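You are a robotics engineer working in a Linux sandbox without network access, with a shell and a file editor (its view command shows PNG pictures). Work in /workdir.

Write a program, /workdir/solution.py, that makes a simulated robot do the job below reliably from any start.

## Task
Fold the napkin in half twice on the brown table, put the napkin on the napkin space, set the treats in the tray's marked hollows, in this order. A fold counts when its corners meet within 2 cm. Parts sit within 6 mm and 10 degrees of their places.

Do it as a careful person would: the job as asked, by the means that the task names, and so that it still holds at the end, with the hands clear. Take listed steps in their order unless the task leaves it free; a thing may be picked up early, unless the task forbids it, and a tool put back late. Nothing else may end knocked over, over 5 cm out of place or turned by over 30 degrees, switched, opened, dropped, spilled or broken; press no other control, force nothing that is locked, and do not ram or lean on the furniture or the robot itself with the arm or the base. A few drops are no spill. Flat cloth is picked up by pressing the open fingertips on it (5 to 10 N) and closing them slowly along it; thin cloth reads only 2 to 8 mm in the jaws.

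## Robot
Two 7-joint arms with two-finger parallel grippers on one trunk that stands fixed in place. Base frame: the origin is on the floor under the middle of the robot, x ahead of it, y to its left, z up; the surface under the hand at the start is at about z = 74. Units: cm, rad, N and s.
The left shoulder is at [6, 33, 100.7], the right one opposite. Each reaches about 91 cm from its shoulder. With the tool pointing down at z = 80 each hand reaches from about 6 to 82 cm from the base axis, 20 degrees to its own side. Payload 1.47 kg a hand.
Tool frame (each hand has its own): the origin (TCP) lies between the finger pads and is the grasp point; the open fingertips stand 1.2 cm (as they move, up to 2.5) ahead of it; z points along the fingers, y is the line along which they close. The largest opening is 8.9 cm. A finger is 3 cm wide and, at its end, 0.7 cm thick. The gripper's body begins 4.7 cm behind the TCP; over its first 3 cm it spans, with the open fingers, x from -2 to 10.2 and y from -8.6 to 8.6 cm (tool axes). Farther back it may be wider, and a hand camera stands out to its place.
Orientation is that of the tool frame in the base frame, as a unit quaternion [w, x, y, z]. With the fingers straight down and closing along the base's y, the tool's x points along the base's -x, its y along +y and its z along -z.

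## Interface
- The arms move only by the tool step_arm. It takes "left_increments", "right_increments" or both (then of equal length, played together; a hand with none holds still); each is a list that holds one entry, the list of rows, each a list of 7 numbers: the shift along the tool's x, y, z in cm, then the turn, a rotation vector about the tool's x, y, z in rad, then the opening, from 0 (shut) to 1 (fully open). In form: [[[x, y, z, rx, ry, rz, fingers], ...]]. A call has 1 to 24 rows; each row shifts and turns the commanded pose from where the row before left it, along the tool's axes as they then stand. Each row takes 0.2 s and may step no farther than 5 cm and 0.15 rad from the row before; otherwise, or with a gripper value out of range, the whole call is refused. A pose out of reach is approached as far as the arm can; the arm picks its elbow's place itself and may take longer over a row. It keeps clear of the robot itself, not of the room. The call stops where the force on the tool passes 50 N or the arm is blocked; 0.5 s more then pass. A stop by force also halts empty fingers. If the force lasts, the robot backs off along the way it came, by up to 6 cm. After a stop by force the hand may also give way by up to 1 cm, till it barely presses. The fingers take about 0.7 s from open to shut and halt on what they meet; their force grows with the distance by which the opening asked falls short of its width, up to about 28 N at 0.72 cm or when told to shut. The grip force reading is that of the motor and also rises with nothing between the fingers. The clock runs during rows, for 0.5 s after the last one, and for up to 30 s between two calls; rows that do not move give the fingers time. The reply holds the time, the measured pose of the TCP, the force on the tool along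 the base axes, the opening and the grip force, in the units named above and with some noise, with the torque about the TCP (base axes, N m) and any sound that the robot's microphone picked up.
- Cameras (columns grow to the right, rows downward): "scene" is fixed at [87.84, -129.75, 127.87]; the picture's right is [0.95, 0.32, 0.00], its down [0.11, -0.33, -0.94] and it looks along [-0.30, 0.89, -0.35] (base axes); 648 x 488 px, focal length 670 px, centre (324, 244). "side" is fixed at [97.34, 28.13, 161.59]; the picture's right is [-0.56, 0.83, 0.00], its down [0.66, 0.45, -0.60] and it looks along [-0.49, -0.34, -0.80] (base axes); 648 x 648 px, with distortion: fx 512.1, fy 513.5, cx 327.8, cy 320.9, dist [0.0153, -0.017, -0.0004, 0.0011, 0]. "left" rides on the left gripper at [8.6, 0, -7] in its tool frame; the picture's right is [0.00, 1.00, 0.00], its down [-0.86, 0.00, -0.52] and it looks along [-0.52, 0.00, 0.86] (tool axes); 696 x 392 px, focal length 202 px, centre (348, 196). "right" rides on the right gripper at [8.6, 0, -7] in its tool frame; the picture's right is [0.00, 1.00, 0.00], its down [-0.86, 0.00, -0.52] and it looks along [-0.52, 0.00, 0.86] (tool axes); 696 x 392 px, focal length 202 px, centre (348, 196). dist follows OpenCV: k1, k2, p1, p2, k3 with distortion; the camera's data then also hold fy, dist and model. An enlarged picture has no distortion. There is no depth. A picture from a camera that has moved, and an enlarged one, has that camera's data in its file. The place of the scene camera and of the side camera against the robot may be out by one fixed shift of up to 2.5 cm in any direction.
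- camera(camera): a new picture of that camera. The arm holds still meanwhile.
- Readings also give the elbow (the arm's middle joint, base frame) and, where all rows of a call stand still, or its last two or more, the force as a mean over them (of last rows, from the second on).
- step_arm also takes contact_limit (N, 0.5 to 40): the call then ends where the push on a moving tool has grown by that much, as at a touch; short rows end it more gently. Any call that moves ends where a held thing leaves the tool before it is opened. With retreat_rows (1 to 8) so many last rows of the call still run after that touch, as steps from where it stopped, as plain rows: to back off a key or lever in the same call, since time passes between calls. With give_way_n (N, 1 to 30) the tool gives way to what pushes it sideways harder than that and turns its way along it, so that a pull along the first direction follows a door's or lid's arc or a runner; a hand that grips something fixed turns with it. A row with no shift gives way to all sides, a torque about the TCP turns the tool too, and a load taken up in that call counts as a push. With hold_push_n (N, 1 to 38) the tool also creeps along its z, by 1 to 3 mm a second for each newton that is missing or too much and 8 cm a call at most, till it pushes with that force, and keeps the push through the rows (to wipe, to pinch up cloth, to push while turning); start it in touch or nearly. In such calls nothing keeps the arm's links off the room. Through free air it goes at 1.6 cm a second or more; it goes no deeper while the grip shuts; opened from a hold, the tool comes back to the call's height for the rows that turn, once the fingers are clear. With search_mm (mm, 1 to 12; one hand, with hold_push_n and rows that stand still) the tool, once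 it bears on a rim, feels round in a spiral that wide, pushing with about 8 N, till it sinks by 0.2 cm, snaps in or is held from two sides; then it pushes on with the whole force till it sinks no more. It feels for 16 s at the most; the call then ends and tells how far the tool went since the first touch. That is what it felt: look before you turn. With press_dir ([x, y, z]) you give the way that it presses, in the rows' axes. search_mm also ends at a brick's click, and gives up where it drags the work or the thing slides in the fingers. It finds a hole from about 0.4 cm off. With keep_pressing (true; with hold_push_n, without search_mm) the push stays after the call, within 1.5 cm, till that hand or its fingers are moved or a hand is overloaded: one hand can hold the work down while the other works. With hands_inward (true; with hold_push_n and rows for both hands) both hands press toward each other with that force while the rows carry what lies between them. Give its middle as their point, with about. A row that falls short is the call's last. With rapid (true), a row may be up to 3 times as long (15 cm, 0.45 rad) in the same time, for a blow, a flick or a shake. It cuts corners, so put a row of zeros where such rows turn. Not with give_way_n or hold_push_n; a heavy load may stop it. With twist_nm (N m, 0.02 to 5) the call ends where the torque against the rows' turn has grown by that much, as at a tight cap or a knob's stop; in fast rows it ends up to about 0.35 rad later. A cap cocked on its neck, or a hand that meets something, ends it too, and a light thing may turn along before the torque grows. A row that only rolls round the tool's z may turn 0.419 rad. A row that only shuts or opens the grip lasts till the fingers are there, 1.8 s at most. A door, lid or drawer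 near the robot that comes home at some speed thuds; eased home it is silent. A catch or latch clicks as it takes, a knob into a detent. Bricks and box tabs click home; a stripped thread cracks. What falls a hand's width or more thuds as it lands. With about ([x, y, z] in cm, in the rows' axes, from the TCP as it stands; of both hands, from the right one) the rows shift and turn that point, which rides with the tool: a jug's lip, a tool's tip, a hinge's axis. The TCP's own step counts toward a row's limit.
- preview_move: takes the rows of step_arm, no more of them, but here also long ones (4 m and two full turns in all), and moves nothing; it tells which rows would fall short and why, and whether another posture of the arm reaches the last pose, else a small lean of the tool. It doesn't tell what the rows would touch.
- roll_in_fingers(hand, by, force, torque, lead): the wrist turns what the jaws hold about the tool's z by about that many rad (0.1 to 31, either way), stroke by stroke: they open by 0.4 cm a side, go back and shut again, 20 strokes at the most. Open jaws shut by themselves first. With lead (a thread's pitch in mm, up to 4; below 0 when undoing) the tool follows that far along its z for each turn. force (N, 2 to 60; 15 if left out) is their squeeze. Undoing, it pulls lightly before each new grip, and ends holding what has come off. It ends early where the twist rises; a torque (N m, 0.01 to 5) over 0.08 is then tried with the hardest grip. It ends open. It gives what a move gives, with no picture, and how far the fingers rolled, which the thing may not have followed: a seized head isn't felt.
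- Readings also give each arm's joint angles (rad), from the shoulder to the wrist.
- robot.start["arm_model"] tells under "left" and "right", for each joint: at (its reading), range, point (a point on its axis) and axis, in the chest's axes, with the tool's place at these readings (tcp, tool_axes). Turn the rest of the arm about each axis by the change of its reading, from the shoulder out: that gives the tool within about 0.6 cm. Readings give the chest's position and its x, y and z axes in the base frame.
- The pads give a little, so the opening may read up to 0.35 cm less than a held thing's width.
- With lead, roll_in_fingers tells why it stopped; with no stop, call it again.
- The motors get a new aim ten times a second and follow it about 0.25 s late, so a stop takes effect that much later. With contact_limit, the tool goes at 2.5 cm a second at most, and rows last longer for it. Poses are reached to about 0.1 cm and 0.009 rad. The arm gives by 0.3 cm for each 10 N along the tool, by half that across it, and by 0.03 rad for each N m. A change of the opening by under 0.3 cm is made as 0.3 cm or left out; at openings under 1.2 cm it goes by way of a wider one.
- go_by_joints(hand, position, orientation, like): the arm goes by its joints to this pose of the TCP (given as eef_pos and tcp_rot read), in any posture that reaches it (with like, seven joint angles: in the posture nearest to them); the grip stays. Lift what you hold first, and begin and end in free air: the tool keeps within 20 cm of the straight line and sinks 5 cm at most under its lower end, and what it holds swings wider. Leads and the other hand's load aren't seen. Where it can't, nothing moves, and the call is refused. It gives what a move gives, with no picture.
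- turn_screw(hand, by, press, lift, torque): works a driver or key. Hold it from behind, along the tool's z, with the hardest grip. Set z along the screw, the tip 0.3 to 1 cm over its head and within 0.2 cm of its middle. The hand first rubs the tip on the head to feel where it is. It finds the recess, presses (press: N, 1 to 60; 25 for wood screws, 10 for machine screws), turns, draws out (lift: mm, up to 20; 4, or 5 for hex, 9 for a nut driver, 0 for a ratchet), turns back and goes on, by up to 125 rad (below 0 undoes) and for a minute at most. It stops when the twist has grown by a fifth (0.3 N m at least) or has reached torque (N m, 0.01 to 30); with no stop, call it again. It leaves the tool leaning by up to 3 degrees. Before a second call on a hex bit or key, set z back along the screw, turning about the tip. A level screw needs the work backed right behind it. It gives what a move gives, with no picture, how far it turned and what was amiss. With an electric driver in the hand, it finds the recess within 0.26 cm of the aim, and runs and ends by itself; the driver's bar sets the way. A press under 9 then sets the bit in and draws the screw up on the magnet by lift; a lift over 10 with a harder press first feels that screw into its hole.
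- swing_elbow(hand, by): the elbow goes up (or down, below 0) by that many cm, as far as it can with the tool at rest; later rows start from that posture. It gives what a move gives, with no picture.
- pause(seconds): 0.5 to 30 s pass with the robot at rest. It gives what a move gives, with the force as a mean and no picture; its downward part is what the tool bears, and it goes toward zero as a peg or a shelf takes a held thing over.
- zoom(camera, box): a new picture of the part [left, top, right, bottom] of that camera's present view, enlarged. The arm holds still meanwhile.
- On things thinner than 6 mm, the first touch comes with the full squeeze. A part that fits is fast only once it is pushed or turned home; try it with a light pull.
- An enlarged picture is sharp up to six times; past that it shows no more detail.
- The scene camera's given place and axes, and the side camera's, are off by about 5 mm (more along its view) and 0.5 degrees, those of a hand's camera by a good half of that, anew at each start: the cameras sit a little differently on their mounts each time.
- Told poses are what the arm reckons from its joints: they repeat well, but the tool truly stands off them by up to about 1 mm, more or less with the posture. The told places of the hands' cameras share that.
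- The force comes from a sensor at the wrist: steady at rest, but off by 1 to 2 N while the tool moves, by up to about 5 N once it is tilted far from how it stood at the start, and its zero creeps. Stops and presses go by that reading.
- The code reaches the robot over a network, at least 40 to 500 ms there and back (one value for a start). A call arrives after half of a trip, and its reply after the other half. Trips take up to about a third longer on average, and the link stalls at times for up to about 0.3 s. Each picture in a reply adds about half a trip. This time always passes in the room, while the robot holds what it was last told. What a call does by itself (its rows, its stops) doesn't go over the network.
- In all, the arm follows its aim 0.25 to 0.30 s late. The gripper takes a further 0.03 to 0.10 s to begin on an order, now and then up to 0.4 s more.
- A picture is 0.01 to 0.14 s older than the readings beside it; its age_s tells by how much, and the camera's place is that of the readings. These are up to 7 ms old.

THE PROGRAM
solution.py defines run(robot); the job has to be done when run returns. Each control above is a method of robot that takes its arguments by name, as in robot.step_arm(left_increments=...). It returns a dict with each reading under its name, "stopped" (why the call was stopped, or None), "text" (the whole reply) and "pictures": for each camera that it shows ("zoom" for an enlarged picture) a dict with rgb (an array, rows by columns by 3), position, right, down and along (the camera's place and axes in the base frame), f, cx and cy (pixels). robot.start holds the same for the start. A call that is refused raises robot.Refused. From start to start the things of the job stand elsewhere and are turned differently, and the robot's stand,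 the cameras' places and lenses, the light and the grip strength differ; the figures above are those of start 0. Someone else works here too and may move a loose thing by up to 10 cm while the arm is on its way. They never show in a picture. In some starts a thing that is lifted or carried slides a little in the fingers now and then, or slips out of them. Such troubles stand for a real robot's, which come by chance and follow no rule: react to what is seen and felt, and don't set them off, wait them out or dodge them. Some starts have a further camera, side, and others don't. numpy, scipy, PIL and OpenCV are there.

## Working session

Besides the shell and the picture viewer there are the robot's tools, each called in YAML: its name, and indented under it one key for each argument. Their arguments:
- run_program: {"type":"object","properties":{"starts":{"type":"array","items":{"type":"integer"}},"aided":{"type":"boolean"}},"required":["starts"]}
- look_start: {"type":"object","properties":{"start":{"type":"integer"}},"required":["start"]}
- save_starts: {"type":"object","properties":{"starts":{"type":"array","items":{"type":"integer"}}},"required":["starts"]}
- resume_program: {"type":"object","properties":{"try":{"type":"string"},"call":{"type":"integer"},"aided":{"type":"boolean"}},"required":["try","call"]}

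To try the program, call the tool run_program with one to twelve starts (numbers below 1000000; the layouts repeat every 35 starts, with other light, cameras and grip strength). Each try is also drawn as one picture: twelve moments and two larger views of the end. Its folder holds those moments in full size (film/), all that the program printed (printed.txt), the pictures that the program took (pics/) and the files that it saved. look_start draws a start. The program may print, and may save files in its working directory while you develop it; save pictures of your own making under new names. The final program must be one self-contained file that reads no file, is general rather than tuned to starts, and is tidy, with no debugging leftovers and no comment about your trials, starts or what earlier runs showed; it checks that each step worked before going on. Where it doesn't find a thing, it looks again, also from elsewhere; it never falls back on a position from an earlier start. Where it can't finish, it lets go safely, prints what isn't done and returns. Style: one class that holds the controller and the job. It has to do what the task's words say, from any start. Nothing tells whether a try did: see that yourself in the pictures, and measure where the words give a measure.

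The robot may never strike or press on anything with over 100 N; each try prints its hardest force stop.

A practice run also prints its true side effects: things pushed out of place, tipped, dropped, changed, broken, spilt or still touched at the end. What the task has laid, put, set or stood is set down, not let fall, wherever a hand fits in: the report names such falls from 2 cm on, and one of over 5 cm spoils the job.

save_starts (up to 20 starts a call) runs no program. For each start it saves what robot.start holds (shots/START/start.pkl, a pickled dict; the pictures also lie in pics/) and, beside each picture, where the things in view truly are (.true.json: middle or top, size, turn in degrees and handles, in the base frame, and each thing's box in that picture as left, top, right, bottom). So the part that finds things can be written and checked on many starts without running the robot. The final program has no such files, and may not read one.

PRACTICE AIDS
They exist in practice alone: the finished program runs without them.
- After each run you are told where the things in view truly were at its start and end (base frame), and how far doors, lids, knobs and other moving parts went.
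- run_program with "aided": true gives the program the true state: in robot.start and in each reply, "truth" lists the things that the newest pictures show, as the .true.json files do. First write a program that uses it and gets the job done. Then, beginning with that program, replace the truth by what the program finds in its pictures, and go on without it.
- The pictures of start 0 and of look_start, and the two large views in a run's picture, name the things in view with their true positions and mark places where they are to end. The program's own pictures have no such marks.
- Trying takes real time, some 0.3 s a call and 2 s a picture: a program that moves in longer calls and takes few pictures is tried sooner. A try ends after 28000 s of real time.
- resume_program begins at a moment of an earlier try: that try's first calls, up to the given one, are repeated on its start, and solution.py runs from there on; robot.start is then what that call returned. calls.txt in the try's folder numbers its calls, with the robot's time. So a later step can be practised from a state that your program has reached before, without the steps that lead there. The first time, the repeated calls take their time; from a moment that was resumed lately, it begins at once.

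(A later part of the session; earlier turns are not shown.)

```bash
cd /workdir && ls && wc -l src/*.py && cat src/a_head.py src/b_motion.py
```

```text
__pycache__
al.py
ana.py
build.py
cl.py
core.py
corr.py
counter.txt
data.py
dev.py
draw.py
exp
kin.py
means.py
modes.py
mont.py
mounts.pkl
offs.py
pics
pin.py
prep.py
rec.py
rec2.py
rec3.py
reg.py
runs
sc.py
short.sh
shots
solution.py
src
stage.py
start0
stats.py
sub.py
t1.py
t10.py
t11.py
t12.py
t13.py
t14.py
t15.py
t16.py
t2.py
t3.py
t4.py
t5.py
t6.py
t7.py
t8.py
t9.py
tab.py
tools_truth.py
tplan.py
tplan2.py
tv.py
v
views.py
  297 src/a_head.py
  131 src/b_motion.py
   68 src/c_camera.py
   58 src/d_napkin_vision.py
  123 src/e_thing_vision.py
   57 src/f_survey.py
  223 src/g_cloth.py
  310 src/h_treats.py
   32 src/i_job.py
 1299 total
"""Fold a napkin twice, lay it on its space in the tray, then set the treats in their hollows."""
import functools
import itertools
from collections import namedtuple

import cv2
import numpy as np
from scipy import ndimage, optimize
from scipy.spatial.transform import Rotation

HANDS = ('left', 'right')
UP = np.array([0., 0., 1.])
TABLE = 74.0
FULL_OPENING = 8.89
CAMERA_IN_TOOL = np.array([8.6, 0., -7.])
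CLEAR_RAY = np.array([-0.24, 0., 0.97])  # middle of the view that the fingers leave free (tool axes)
REST_POSTURE = np.array([0., 0., 0., 2., 0., 1., 0.])
EASY_REACH = 83  # from a shoulder along the table
HANDY = np.array([42., 12.])  # where both hands work with ease
MOUNT_ERROR = np.array([0.25, 0.25, 0.3, 0.005, 0.005, 0.005])  # usual shift and turn of a hand camera

NAPKIN, PITCH, BAND = 32.0, 6.4, 1.8  # side, and spacing and width of its green bands


class Failed(Exception):
    """A step could not be done."""


def heading(degrees):
    return np.array([np.cos(np.radians(degrees)), np.sin(np.radians(degrees)), 0.])


def bearing(v):
    return np.degrees(np.arctan2(v[1], v[0]))


def wrap(degrees, period=360.):
    return (degrees + period / 2) % period - period / 2


def tilt(direction):
    return np.degrees(np.arccos(np.clip(direction[2], -1, 1)))


def at(point, z):
    return np.array([point[0], point[1], z], float)


def apart(a, b):
    return np.hypot(a[0] - b[0], a[1] - b[1])


def turn(axis, degrees):
    return Rotation.from_rotvec(np.asarray(axis) * np.radians(degrees)).as_matrix()


def leaning(toward, degrees):
    """Rotation that tips the hand's body toward a bearing."""
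    return turn(heading(toward + 90), degrees)


def pointing_down(camera_side):
    """Tool axes with the fingers straight down and the camera on the given bearing."""
    return np.stack([heading(camera_side), heading(camera_side - 90), -UP], axis=1)


def lean_of(axes):
    """Degrees by which a hand's body leans away from its camera's side."""
    return np.degrees(np.arctan2(axes[2, 0], -axes[2, 2]))


def tip_ahead(opening):
    """How far the fingertips stand ahead of the TCP."""
    return np.interp(opening, [0, 3, 4.5, 6, 7, 8, 8.9], [2.5, 2.47, 2.36, 2.15, 1.9, 1.6, 1.2])


def redness(rgb):
    return (rgb[..., 0] - rgb[..., 1]) / (rgb[..., 0] + rgb[..., 1] + 20)


def plaid(along, across):
    """The napkin's redness at these distances from a crossing of its bands."""
    band = [np.clip(0.5 + 5 * (BAND / 2 - np.abs(wrap(d, PITCH))), 0, 1) for d in (along[:, None], across[None, :])]
    return (0.6 - np.maximum(*band)).astype(np.float32)


def best_match(image, template):
    """Correlation of the template's best fit and the (row, column) of its middle there."""
    scores = cv2.matchTemplate(np.nan_to_num(image, nan=0.15), template, cv2.TM_CCOEFF_NORMED)
    row, column = np.unravel_index(scores.argmax(), scores.shape)
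    scores = np.pad(scores, 1, mode='reflect')
    lines = scores[row:row + 3, column + 1], scores[row + 1, column:column + 3]
    fraction = [0.5 * (a - c) / min(a - 2 * b + c, -1e-6) for a, b, c in lines]
    return scores.max(), np.array([row, column]) + fraction + (np.array(template.shape) - 1) / 2


def place_of(places, index):
    return places[0, 0] + index[0] * (places[1, 0] - places[0, 0]) + index[1] * (places[0, 1] - places[0, 0])


def brightness(rgb):
    return np.log(rgb[..., 1] + rgb[..., 2] + 40)


def yellowness(rgb):
    return 1.5 * np.log(rgb[..., 0] + rgb[..., 1] + 40)


def warmth(rgb):
    return np.log(np.maximum(rgb[..., 0] - rgb[..., 2], 0) + 40)


def depth_of_colour(rgb):
    return 2 * np.log((rgb[..., 0] + 20) / (rgb[..., 1] + rgb[..., 2] + 40))


def ring(radius, sign=1, centre=(0, 0)):
    """Outline rows (x, y, nx, ny); the normals point inward for sign 1."""
    out = np.array([heading(a)[:2] for a in np.arange(0, 360, 10)])
    return np.c_[centre + radius * out, -sign * out]


def polygon(corners, sign=1):
    """Outline rows of a counter-clockwise polygon."""
    rows = []
    for a, b in zip(np.array(corners, float), np.roll(corners, -1, axis=0)):
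        length = np.linalg.norm(b - a)
        normal = sign * np.array([a[1] - b[1], b[0] - a[0]]) / length
        count = int(np.ceil(length / 0.6))
        rows += [np.r_[a + (b - a) * (n + 0.5) / count, normal] for n in range(count)]
    return np.array(rows)


def rectangle(length, width, sign=1, centre=(0, 0)):
    return polygon(np.array([(-1, -1), (1, -1), (1, 1), (-1, 1)]) * [length / 2, width / 2] + centre, sign)


def mirrored(side):
    """Outline rows of a shape that is the same on both sides of its axis."""
    return polygon([(x, -y) for x, y in side] + side[::-1])


def placed(local, centre, angle):
    """Points given along and to the left of a bearing, in the base frame."""
    local = np.asarray(local, float)
    return centre + local[..., :1] * heading(angle) + local[..., 1:2] * heading(angle + 90)


def outside(points, centre, angle, size):
    """How far points lie outside a rectangle; below zero within it."""
    local = (points - centre) @ np.c_[heading(angle), heading(angle + 90)]
    return (np.abs(local) - np.divide(size, 2)).max(-1)


# How the hands hold a crease.
#   half: half their spacing; splay: how far each leans outward; skew: how far the jaws are turned off the crease
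#   back_to_back: whether their cameras face away from each other
#   length: cloth that hangs from the fingertips; tilt: their lean as it touches down
#   drag, tail: how far it is drawn along while and after it is lowered
Hold = namedtuple('Hold', 'half splay back_to_back skew length tilt drag tail', defaults=[0] * 5)
CARRYING = Hold(0, {'right': 0}, True)
SCOOP_LEAN, SCOOP_ASIDE, SCOOP_DEPTH = 40, 0.7, 3.2

# How a fold is made.
#   size, result: the napkin before and after; offsets: of each pinch from its even place
#   marks: the crossing by each pinch, and how far that may shift the pinch along the crease
#   opening, rate: from where and by how much a row the jaws close; least: what they read with all layers in them
#   direction, lean: how it is best laid down; behind: where its middle then lies from the fingertips
#   quarter: the turn from there to its new bearing
Fold = namedtuple('Fold', 'hold size result offsets marks opening rate least direction lean behind quarter')
OPEN, STRIP, SQUARE = (NAPKIN, NAPKIN), (NAPKIN, NAPKIN / 2), (NAPKIN / 2, NAPKIN / 2)
FIRST_FOLD = Fold(Hold(14.0, {'left': 0, 'right': 0}, False, skew=-5.5, length=13.7, tilt=15, drag=2.0, tail=0.7),
                  OPEN, STRIP, offsets={'left': (-0.08, 0), 'right': (-0.17, 0)},
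                  marks={'left': (-12.8, 0.7), 'right': (12.8, 0.7)},
                  opening=4.6, rate=0.575, least=0.08, direction=110, lean=35, behind=5.3, quarter=90)
SECOND_FOLD = Fold(Hold(5.7, {'left': 12, 'right': 12}, True, skew=0, length=12.0, tilt=25, drag=3.5, tail=3.0),
                   STRIP, SQUARE, offsets={'left': (-0.2, 0.3), 'right': (-0.2, -0.6)},
                   marks={'left': (-1.6, 0), 'right': (4.8, 0.7)},
                   opening=8.0, rate=0.278, least=0.18, direction=200, lean=26, behind=3.35, quarter=0)


def on_crease(hold, middle, toward, lean=0., opening=None):
    """Waypoint with the shut fingertips on a crease that is to be laid down toward a bearing."""
    waypoint = {}
    for hand, splay in hold.splay.items():
        side = toward + (90 if hand == 'right' else -90)
        axes = leaning(toward, lean) @ leaning(side, splay) @ pointing_down(hold.skew + (side if hold.back_to_back else toward - 90))
        tip = middle + hold.half * heading(side) + 1.5 * np.sin(np.radians(splay)) * UP
        waypoint[hand] = tip - tip_ahead(0) * axes[:, 2], axes, opening
    return waypoint


def laying(hold, start, toward, end, direction, lean):
    """Two lists of (fingertips, bearing, lean): cloth is lifted at start and carried hanging, then laid flat up to end."""
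    forward, run = heading(direction), hold.length + hold.drag
    touch = end - (run + hold.tail) * forward
    hanging = touch - 1.5 * forward + (hold.length + 2) * UP
    carried = [(at(start + share * (hanging - start), hanging[2]), toward + share * (direction - toward),
                hold.tilt * share ** 2) for share in np.linspace(0, 1, 9)] + [(hanging, direction, hold.tilt)]
    sinking = [(touch + run * (1 - (1 - share) ** 1.4) * forward + np.interp(share, (0, 1), (hold.length - 0.3, 1.5)) * UP,
                direction, np.interp(share, (0.3, 0.9), (hold.tilt, lean))) for share in np.linspace(0, 1, 9)]
    return carried, sinking + [(end + z * UP, direction, lean) for z in (1.5, 1 + lean / 150)]


def leaving(tip, toward, lean):
    """(fingertips, bearing, lean, opening) by which a crease that has been laid down is let go."""
    steps = [(tip, toward, lean, opening) for opening in np.interp(range(4), (0, 2), (1.3, 4 - lean / 16))]
    return steps + [(tip + ahead * heading(toward) + rise * UP, toward, lean * (rise < 5), None)
                    for ahead, rise in ((2, 1.8), (2 + lean / 25, 3.7), (3 + lean / 25, 12))]


def scooping(hold, middle, toward, ahead, opening, rise=0.):
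    """Waypoint with the lower fingertip just off the table, this far from the napkin's middle toward its crease."""
    axes = on_crease(hold, middle, toward, SCOOP_LEAN)['right'][1]
    lower = leaning(toward, SCOOP_LEAN) @ heading(toward)
    lip = at(middle + ahead * heading(toward), TABLE + 0.08 - 0.7 * lower[2] + rise)
    return {'right': (lip - lower * opening / 2 - axes[:, 2] * tip_ahead(opening), axes, opening)}


def ferrying(start, toward, end, direction, lean, late, height=0.):
    """Three lists of (fingertips, bearing, lean): scooped cloth is lifted, carried hanging and drawn over a rim to end.

    It sinks late where the table may end just before the rim, so that it does not dip past that edge.
    """
    rising = [(at(start + ahead * heading(toward), TABLE + z), toward, SCOOP_LEAN)
              for ahead, z in ((0.3, 1.5), (0.3, 4), (-0.5, 7), (-2, 10), (-4, 12.5), (-4.5, 15))]
    sinking = [(at(end - short * heading(direction), TABLE + z + late * np.interp(short, (7, 16, 19, 22), (0, 2, 2, 0))),
                direction, np.interp(short, (5, 13), (lean, SCOOP_LEAN)))
               for short, z in ((22, 15), (20.5, 13), (18.5, 11), (16, 8.7), (13, 6.5), (10, 5), (7, 4), (4, 3.1),
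                                (2, 2.6), (0, 2.3), (0, 2))]
    first, last = rising[-1][0], sinking[0][0]
    hanging = [(at(first + share * (last - first), max(height, last[2])), toward + share * (direction - toward), SCOOP_LEAN)
               for share in np.linspace(0, 1, 7)]
    return rising, hanging, sinking


# outline, level: what is seen from above and how high it lies; bulge: how round it is there; turns: bearings to try
# tint: green's share between blue and red; squeeze: opening asked of the jaws; grip: height of the fingertips
Treat = namedtuple('Treat', 'outline level bulge turns features least tint width squeeze height grip hollow')
CARROT = mirrored([(-5.8, 0.9), (-4.6, 1.26), (1.2, 1.15), (4.95, 0.85), (5.9, 0.28)])
BOTTLE = mirrored([(-5.35, 2.4), (1.0, 2.4), (3.3, 1.5), (4.4, 1.5)])
FALLEN = 'fallen milk'
PIE = np.r_[ring(2.13, -1), polygon([heading(36 * n)[:2] * (0.95 if n % 2 else 2.0) for n in range(10)])]
TREATS = {
    'carrot': Treat(CARROT, 1.1, 1.1, range(0, 360, 6), [warmth], 0.78, (0.2, 0.6), 2.3, 1.5, 2.5, 0.2, (4.43, 0.)),
    'pie': Treat(PIE, 2.7, 0, range(0, 72, 9), [brightness], 0.45, None, 5.4, 4.9, 2.9, 1.25, (9.62, -4.5)),
    'apple': Treat(ring(2.65), 2.6, 2.8, [0], [redness, depth_of_colour], 0.5, (-0.6, 0.18), 5.5, 4.0, 4.8, 1.3, (17.03, -4.5)),
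    'orange': Treat(ring(2.8), 2.2, 2.2, [0], [warmth, depth_of_colour, yellowness], 0.55, (0.2, 0.8), 5.5, 3.8, 4.4, 1.25, (17.03, 6.2)),
    'milk': Treat(ring(1.62), 10.2, 0, [0], [redness, depth_of_colour], 0.6, (-0.6, 0.18), 4.8, 4.0, 10.4, 4.0, (9.62, 6.2)),
    FALLEN: Treat(BOTTLE, 2.4, 2.0, range(0, 360, 6), [brightness], 0.7, None, 4.8, 4.0, 4.8, 0.4, (9.62, 6.2)),
}
WANTED, LONG = [name for name in TREATS if name != FALLEN], ('carrot', FALLEN)
STEMS = {'apple': 2.5, 'orange': 2.2}  # how far the dark stalk or calyx lies from the fruit's middle
ASKEW = 12  # degrees by which a stem may seem to lean
DIRECTIONS = np.array([turn(UP, 137.508 * n) @ [np.sqrt(1 - z * z), 0, z] for n, z in enumerate(np.linspace(1, -1, 3000))])
TRAY_TOP, TRAY_FLOOR, TRAY_SIZE = TABLE + 1.8, TABLE + 0.8, (41.3, 23.0)
NAPKIN_SPACE, SPACE_SIDE = (-9.15, 0.), 20.85
TRAY_FRAME = np.r_[rectangle(*TRAY_SIZE), rectangle(SPACE_SIDE, SPACE_SIDE, -1, NAPKIN_SPACE),
                   rectangle(3.2, 14, -1, TREATS['carrot'].hollow)]
HOLLOWS = {name: ring(radius, -1, TREATS[name].hollow)
           for name, radius in (('pie', 2.6), ('apple', 2.4), ('orange', 2.4), ('milk', 2.55))}


def in_hand_boxes(opening):
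    """The room that a hand takes, as (lowest, highest) corners in the tool's axes."""
    return np.array([((-1.5, -opening / 2 - 1.0, -1), (1.5, opening / 2 + 1.0, 2.5)),
                     ((-2, -opening / 2 - 2.5, -4), (2, opening / 2 + 2.5, -1)),
                     ((-2, -8.6, -11), (2, 8.6, -4)),
                     ((2, -3, -13), (10.5, 3, -4.7)),
                     ((-4.5, -6.5, -26), (4.5, 6.5, -7.7))])


def surface(name, centre, angle):
    """Points on the sides and top of a treat whose outline lies at this place."""
    treat = TREATS[name]
    shape = treat.outline if name in LONG else ring(treat.width / 2)
    sections = [(1, treat.level), (0.6, treat.height)]
    if name == 'milk':
        sections = [(1, 2), (1, 4), (1, 6), (0.8, 8), (0.7, treat.height)]
    return np.concatenate([placed(size * shape[::2, :2], centre + (z - treat.level) * UP, angle)
                           for size, z in sections])


def holding(name, centre, floor, side, lean, roll=0.):
    """Pose of the hand round a treat that stands on a floor, with the camera on the given side."""
    treat = TREATS[name]
    axes = turn(heading(side), roll) @ leaning(side + 180, lean) @ pointing_down(side)
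    lowest = np.abs(axes[2]) @ [1.3, treat.width / 2 + 0.5, tip_ahead(treat.width)]
    contact = at(centre, floor + min(treat.level, treat.grip + 1.5))
    return contact + axes[:, 2] * (floor + treat.grip + lowest - contact[2]) / axes[2, 2], axes


def clearance(position, axes, opening, obstacles):
    local = ((obstacles - position) @ axes)[:, None]
    low, high = in_hand_boxes(opening).transpose(1, 0, 2)
    return np.linalg.norm(np.maximum(np.maximum(low - local, local - high), 0), axis=2).min(initial=99)


class TreatTrayJob:
    def __init__(self, robot):
        self.robot = robot
        self.now = robot.start
        self.chest = np.array(robot.start['chest position'], float)
        self.opening = {h: min(FULL_OPENING, robot.start[h + '_grip_width']) for h in HANDS}
        self.mount = {h: np.zeros(6) for h in HANDS}
        self.tray = None  # middle, bearing
        self.napkin = None  # middle, bearing, size; its creases lie ahead and to the right
        self.bounds = None  # lowest and highest corner of the area that is known to be table
        self.treats, self.seated = {}, set()

    # ---------------------------------------------------------------- arms

    def call(self, control, **arguments):
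        reply = getattr(self.robot, control)(**arguments)
        if 'left_eef_pos' in reply:
            self.now = reply
        return reply

    def pose(self, hand):
        w, x, y, z = self.now[hand + '_tcp_rot']
        return np.array(self.now[hand + '_eef_pos'], float), Rotation.from_quat([x, y, z, w]).as_matrix()

    def width(self, hand):
        return self.now[hand + '_grip_width']

    def shoulder(self, hand):
        return self.chest + self.robot.start['arm_model'][hand]['point'][0]

    def outward(self, hand, point):
        return bearing(point - self.shoulder(hand))

    def spare_reach(self, hand, position, axes):
        """Length left in the arm at this pose, below zero when it is out of reach."""
        span = position - 24.7 * axes[:, 2] - self.shoulder(hand)
        along = span @ axes[:, 2]
        return 64.9 - np.hypot(along, np.sqrt(span @ span - along ** 2) - 7.6)

    def strain(self, hand, position, axes):
        """By how much a pose is too far from the shoulder, or too near to it or to the rest of the robot."""
        wrist, spare = position - 24.7 * axes[:, 2], self.spare_reach(hand, position, axes)
        other = apart(wrist, self.shoulder(HANDS[hand == 'left']))
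        return max(1 - spare, (spare - 42) / 2, (22 - other) / 4,
                   (self.chest[0] + 17 - wrist[0]) / 4 * (abs(wrist[1]) < 33), 0)

    def posture(self, hand, position, axes):
        """Joint angles for a pose, with the elbow up and the wrist far from its limits."""
        model = self.robot.start['arm_model'][hand]
        points, directions = np.array(model['point']) + self.chest, np.array(model['axis'], float)
        low, high = np.array(model['range']).T
        angles = REST_POSTURE.copy()
        for step in range(80):
            rotation, shift, joints = np.eye(3), np.zeros(3), []
            for point, axis, change in zip(points, directions, angles - model['at']):
                joints.append((rotation @ point + shift, rotation @ axis))
                local = turn(axis, np.degrees(change))
                shift, rotation = shift + rotation @ (point - local @ point), rotation @ local
            tcp = rotation @ (self.chest + model['tcp']) + shift
            twist = Rotation.from_matrix(axes @ np.array(model['tool_axes']) @ rotation.T).as_rotvec()
            error = np.r_[(position - tcp) / 30, twist]
            if step >= 40 and np.linalg.norm(error) < 2e-3:
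                break
            jacobian = np.array([np.r_[np.cross(a, tcp - p) / 30, a] for p, a in joints]).T
            inverse = jacobian.T @ np.linalg.inv(jacobian @ jacobian.T + 1e-3 * np.eye(6))
            change = inverse @ error
            if step < 40:
                change += 0.3 * (np.eye(7) - inverse @ jacobian) @ (REST_POSTURE - angles)
            angles = np.clip(angles + change / max(1, np.abs(change).max() / 0.4), low + 0.08, high - 0.08)
        return angles

    def follow(self, waypoints, step=4.0, **options):
        """Move through waypoints {hand: (position, axes, opening or None)}; True if the last was reached."""
        last = {h: self.pose(h) for h in waypoints[0]}
        rows = {h: [] for h in last}
        for waypoint in waypoints:
            twists = {h: Rotation.from_matrix(last[h][1].T @ waypoint[h][1]).as_rotvec() for h in last}
            count = int(np.ceil(max(max(np.linalg.norm(waypoint[h][0] - last[h][0]) / step,
                                        np.linalg.norm(twists[h]) / 0.14, 0.5) for h in last)))
            for hand, (position, axes, opening) in waypoint.items():
                if opening is not None:
                    self.opening[hand] = opening
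                shift, frame = (position - last[hand][0]) / count, last[hand][1]
                for _ in range(count):
                    row = np.r_[frame.T @ shift, twists[hand] / count, self.opening[hand] / FULL_OPENING]
                    rows[hand].append(row.tolist())
                    frame = frame @ Rotation.from_rotvec(twists[hand] / count).as_matrix()
                last[hand] = position, axes
        for first in range(0, len(rows[hand]), 24):
            increments = {h + '_increments': [rows[h][first:first + 24]] for h in rows}
            if self.call('step_arm', **increments, **options)['stopped']:
                return False
        return all(self.is_at(h, *last[h]) for h in last)

    def is_at(self, hand, position, axes):
        here, frame = self.pose(hand)
        return np.linalg.norm(here - position) < 0.6 and Rotation.from_matrix(frame.T @ axes).magnitude() < 0.05

    def move(self, hand, position, axes=None, opening=None, **options):
        axes = self.pose(hand)[1] if axes is None else axes
        return self.follow([{hand: (position, axes, opening)}], **options)

    def set_opening(self, hand, openings):
        position, axes = self.pose(hand)
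        self.follow([{hand: (position, axes, opening)} for opening in openings])

    def aloft(self, hand, position, axes):
        """A place above all things on the table, over this one or as near to that as the arm reaches."""
        high = at(position, max(position[2], TABLE + 20))
        return high - 1.2 * max(0, 1 - self.spare_reach(hand, high, axes)) * heading(self.outward(hand, high))

    def travel(self, hand, position, axes, opening=None):
        """Bring an empty hand to a pose in free air, in a good posture."""
        if self.pose(hand)[0][2] < TABLE + 19:
            self.move(hand, self.aloft(hand, *self.pose(hand)))
        high = self.aloft(hand, position, axes)
        x, y, z, w = Rotation.from_matrix(axes).as_quat().tolist()
        try:
            self.call('go_by_joints', hand=hand, position=high.tolist(), orientation=[w, x, y, z],
                      like=self.posture(hand, high, axes).tolist())
        except self.robot.Refused:
            self.move(hand, high, axes)
        if opening is None and self.is_at(hand, position, axes):
            return True
        return self.follow([{hand: (high, axes, opening)}, {hand: (position, axes, None)}])

    def park(self, hand):
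        side = 1 if hand == 'left' else -1
        self.travel(hand, self.shoulder(hand) + [36, 14 * side, 10], pointing_down(20 * side), FULL_OPENING)
```

```bash
cd /workdir && cat src/g_cloth.py
```

```text
    # ---------------------------------------------------------------- napkin

    def see_napkin(self):
        """Look where the napkin lies, and that it lies as neatly as it should; gives its middle and bearing."""
        near, angle, size = self.napkin
        for farther, swing in (0, 0), (10, 40), (16, -40):
            view = self.look('right', near, 0.4 * size[0] + 12 + farther, 0.5 * size[0] + 24 + farther, swing)
            found = self.find_napkin(view, size, near, 12, angle + np.arange(-30, 31, 2.))
            self.note('stray', found and self.stray_cloth(view, *found, size))
            if found and (size == OPEN or self.stray_cloth(view, *found, size) < 3):
                self.napkin = *found, size
                self.note_treats(view, found[0])
                return found
        raise Failed('I do not see the napkin lie flat with its corners together')

    def hindrance(self, waypoints, patches, things):
        """How badly these poses, and these patches (middle, bearing, size) of cloth, fit the arms and the things."""
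        total = sum(max(0, 1.3 - outside(things, *patch).min(initial=99)) for patch in patches)
        for waypoint in waypoints:
            for hand, (position, axes, _) in waypoint.items():
                total += 2 * self.strain(hand, position, axes) + max(0, 2 - clearance(position, axes, 5, things))
        return total

    def plan_fold(self, fold, middle, toward):
        """The (end, direction, lean) that suits this fold and the step after it best."""
        hold, things, (low, high) = fold.hold, self.things(), self.bounds
        size = hold.length + hold.drag + hold.tail + 5, fold.size[1] + 1.5

        def plan(values):
            return at(values, TABLE), values[2], np.clip(values[3], 0, fold.lean)

        def cost(values):
            end, direction, lean = plan(values)
            steps = sum(laying(hold, middle, toward, end, direction, lean), [])[::2]
            poses = [on_crease(hold, *step) for step in steps + leaving(*steps[-1])[-2:]]
            laid, bed = (end - distance * heading(direction) for distance in (fold.behind, size[0] / 2 - 3))
            rim = placed(rectangle(*size), bed, direction)
            if fold.result == STRIP:
                poses += [on_crease(SECOND_FOLD.hold, laid + z * UP, direction + 90) for z in (0, 14)]
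            else:
                poses += [scooping(CARRYING, laid, direction, 9, 4, rise) for rise in (0, 3)]
                rim = np.r_[rim, [laid + 11.5 * heading(direction)]]
            patches = [(tip, turned, (7, size[1])) for tip, turned, _ in steps[1:4]] + [(bed, direction, size)] * 4
            overhang = max(0, low[0] - rim[:, 0].min(), (rim[:, :2] - high).max())
            unusual = ((direction - fold.direction) / 20) ** 2 + ((values[3] - fold.lean) / 22) ** 2
            return self.hindrance(poses, patches, things) + 4 * overhang + unusual + apart(end, HANDY) / 30

        fits, spread = [], np.r_[np.zeros((1, 4)), np.diag([-6, 8, 12, -8])]
        for place, share in (HANDY, 1), (middle[:2], 0.4):
            first = np.array([*place, fold.direction, share * fold.lean])
            fits.append(optimize.minimize(cost, first, method='Nelder-Mead',
                                          options=dict(initial_simplex=first + spread, xatol=0.3, fatol=0.03)))
        best = min(fits, key=lambda fit: fit.fun)
        self.note('plan', best.fun, best.x, best.nfev)
        return plan(best.x)

    def reaching(self, hold, *step):
        """Waypoint on a crease, with the right hand leant outward as far as its reach needs."""
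        for more in range(0, 15, 2):
            waypoint = on_crease(hold._replace(splay=dict(hold.splay, right=hold.splay['right'] + more)), *step)
            if self.spare_reach('right', *waypoint['right'][:2]) > 0.9:
                break
        return waypoint

    def aim(self, fold):
        """Hover over the fold line and give each hand's pose on it as its own camera sees it, or None."""
        hold, (middle, toward, _) = fold.hold, self.napkin
        hover = self.reaching(hold._replace(half=max(hold.half, 11)), middle + 13 * UP, toward, 0, fold.opening)
        if not all([self.travel(hand, *hover[hand]) for hand in HANDS]):
            return None
        poses = {}
        for hand in HANDS:
            mark, leeway = placed((0, fold.marks[hand][0]), middle, toward), fold.marks[hand][1]
            view = self.shoot(hand, mark, 18)
            whole, seen = self.find_napkin(view, fold.size, middle, 11, [toward]), self.crossing(view, mark, toward, 2.2)
            self.note('mark', hand, None if seen is None else (seen, seen - mark))
            if seen is None or whole and abs((whole[0] - middle) @ heading(toward)) > 3:
                return None
            along, across = (seen - mark) @ np.c_[heading(toward), heading(toward + 90)]
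            offset = np.add(fold.offsets[hand], (along, np.clip(across, -leeway, leeway)))
            poses[hand] = self.reaching(hold, placed(offset, middle, toward), toward)[hand]
        return poses

    def press(self, hands, openings, force=7):
        """Press the fingertips on the cloth while the jaws go through these openings, one a row."""
        self.opening.update(dict.fromkeys(hands, openings[-1]))
        for _ in range(6):
            rows = [[[0] * 6 + [width / FULL_OPENING] for width in openings[:24]]]
            reply = self.call('step_arm', hold_push_n=force, **{hand + '_increments': rows for hand in hands})
            openings = openings[openings < max(map(self.width, hands))] if reply['stopped'] else openings[24:]
            if not len(openings):
                break

    def rise(self, hands, height):
        self.follow([{hand: (self.pose(hand)[0] + height * UP, self.pose(hand)[1], None) for hand in hands}])

    def pinch(self, fold, poses):
        """Press the open fingertips on the cloth and close them; if one hand misses, both smooth it and try again."""
        sunk = tip_ahead(0) - tip_ahead(fold.opening) - 0.9
        self.follow([{hand: (position + sunk * axes[:, 2] + z * UP, axes, fold.opening)
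                      for hand, (position, axes, _) in poses.items()} for z in (5, 0)])
        closing = np.linspace(fold.opening, 0, round(fold.opening / fold.rate) + 1)
        for _ in range(4):
            self.press(HANDS, np.r_[[fold.opening] * 3, closing, 0, 0])
            self.note('pinch', [(hand, self.width(hand)) for hand in poses])
            if all(fold.least <= self.width(hand) < 1 for hand in HANDS):
                return
            self.press(HANDS, np.linspace(1.2, fold.opening, 16))
        raise Failed('I cannot get hold of the napkin')

    def lead(self, hold, steps):
        """Take held cloth through these steps, going on after a stop for as long as it stays in the jaws."""
        route = [self.reaching(hold, *step) for step in steps]
        for _ in range(3):
            if self.follow(route, step=2.2) or min(self.width(hand) for hand in hold.splay) < 0.05:
                break
            here = self.pose('right')[0]
            route = route[np.argmin([np.linalg.norm(waypoint['right'][0] - here) for waypoint in route]):]

    def lay(self, hold, stages):
        for steps in stages:
            self.lead(hold, steps)
        self.follow([self.reaching(hold, *step) for step in leaving(*stages[-1][-1])])

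    def draw_nearer(self):
        """Pull the open napkin along the table by its nearest corner, if the right hand cannot reach its middle line."""
        middle, toward, _ = self.napkin

        def lack(shift):
            return 1 - self.spare_reach('right', *on_crease(FIRST_FOLD.hold, middle + shift + 13 * UP, toward)['right'][:2])

        def cost(shift):
            overhang = self.bounds[0][0] - placed(rectangle(*OPEN), middle + shift, toward)[:, 0].min()
            crowding = self.hindrance([], [(middle + shift, toward, OPEN)], self.things())
            return max(0, lack(shift)) + 3 * crowding + max(0, overhang) / 4 + np.linalg.norm(shift) / 5

        if lack(0) > 2.5:
            shift = min((length * heading(toward + 45 + aside) for length in range(2, 20) for aside in range(-25, 26, 5)), key=cost)
            axes = pointing_down(bearing(shift) + 180)
            start = middle + 17 * heading(toward + 45) + (tip_ahead(5) + 0.3) * UP
            if self.travel('right', start + 4 * UP, axes, 5) and self.move('right', start):
                self.follow([{'right': (start + share * shift, axes, None)} for share in (0, 0, 0, 1)], step=0.7, hold_push_n=4)
            self.rise(['right'], 4)
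            self.note('drawn', lack(0), shift)
            self.napkin = middle + shift, toward, OPEN
            self.see_napkin()

    def fold(self, fold):
        """Lift the napkin by its middle line, so that it hangs double, and lay it down again."""
        for _ in range(4):
            if fold.size == OPEN:
                self.draw_nearer()
            middle, toward = self.napkin[:2]
            end, direction, lean = self.plan_fold(fold, middle, toward)
            if poses := self.aim(fold):
                self.pinch(fold, poses)
                left, right = (position + tip_ahead(0) * axes[:, 2] for position, axes in map(self.pose, HANDS))
                hold = fold.hold._replace(half=apart(left, right) / 2)
                self.lay(hold, laying(hold, (left + right) / 2, toward, end, direction, lean))
                self.napkin = end - fold.behind * heading(direction), direction + fold.quarter, fold.result
            self.park('left')
            self.see_napkin()
            if self.napkin[2] == fold.result:
                return
        raise Failed('I cannot see where to take hold of the napkin')

    def plan_transfer(self, middle, toward):
        """The hold and stages that take the folded napkin to its space, over the side of the tray that suits best."""
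        space, treats, plans = placed(NAPKIN_SPACE, *self.tray), self.obstacles(), []
        for (quarter, awkward), lean in itertools.product(((0, 0), (-90, 1), (90, 1), (180, 5)), (28, 14)):
            direction = toward + wrap(self.tray[1] + quarter - toward - 20) + 20
            hold = CARRYING._replace(back_to_back=direction > toward)
            lane = placed((-15.5, 0), space, direction)
            start, end = placed((8 - SCOOP_DEPTH, 0), middle, toward), placed((8 - SCOOP_DEPTH, SCOOP_ASIDE - 0.8), space, direction)
            trip = start, toward, end, direction, lean, np.any(lane[:2] < self.bounds[0] + 3)
            under = np.min([outside(treats, tip - 1.5 * heading(turned), turned, (8, 18))
                            for tip, turned, _ in ferrying(*trip)[1]], axis=0) < 1
            stages = ferrying(*trip, treats[under, 2].max(initial=0) + 16)
            poses = [on_crease(hold, *step) for step in sum(stages, [])[::2] + leaving(*stages[-1][-1])[-4:]]
            cost = self.hindrance(poses, [(lane, direction, (11, 17))] * 4, treats)
            plans.append((cost + awkward + abs(direction - toward) / 100 - lean / 14, hold, stages))
        self.note('transfer', [(cost, stages[-1][-1][1], stages[1][0][0][2]) for cost, _, stages in plans])
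        return min(plans, key=lambda plan: plan[0])[1:]

    def scoop(self, hold, middle, toward, depth):
        """Slide one finger under the second crease and shut the other on it; True if all layers are in the jaws."""
        pose = functools.partial(scooping, hold, middle, toward)
        if not self.travel('right', *pose(9, 4, 12)['right']):
            return False
        self.follow([pose(9, 4, rise) for rise in (4, 0)])
        self.follow([pose(8 - depth, opening) for opening in (*np.linspace(4, 0, 9), 0, 0)], step=0.7)
        self.note('scoop', self.width('right'))
        if self.width('right') > 0.175:
            return True
        self.follow([pose(8 - depth, opening) for opening in (1, 2, 3)] + [pose(10, 3, rise) for rise in (0.5, 10)], step=2)
        return False

    def pat(self):
        """Press the folded napkin's loose corners flat."""
        middle, angle, _ = self.napkin
        corner = placed((-5.8, 5.8), middle, angle) + tip_ahead(0) * UP
        axes = pointing_down(self.outward('right', corner))
        if clearance(corner, axes, 0, self.obstacles()) > 2 and self.travel('right', corner + 5 * UP, axes, 0):
            self.move('right', corner + 0.6 * UP, step=1.5)
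            self.press(['right'], np.zeros(6))
            self.rise(['right'], 7)

    def move_napkin(self):
        """Put the folded napkin on its space."""
        for attempt in range(4):
            self.view_tray()
            middle, toward = self.see_napkin()
            middle = placed((0, SCOOP_ASIDE), middle, toward)
            hold, stages = self.plan_transfer(middle, toward)
            if self.scoop(hold, middle, toward, SCOOP_DEPTH + 0.4 * attempt):
                break
        else:
            raise Failed('I cannot get hold of the folded napkin')
        self.lay(hold, stages)
        self.napkin = at(placed(NAPKIN_SPACE, *self.tray), TRAY_FLOOR + 0.2), stages[-1][-1][1], SQUARE
        self.pat()
        self.see_napkin()
```

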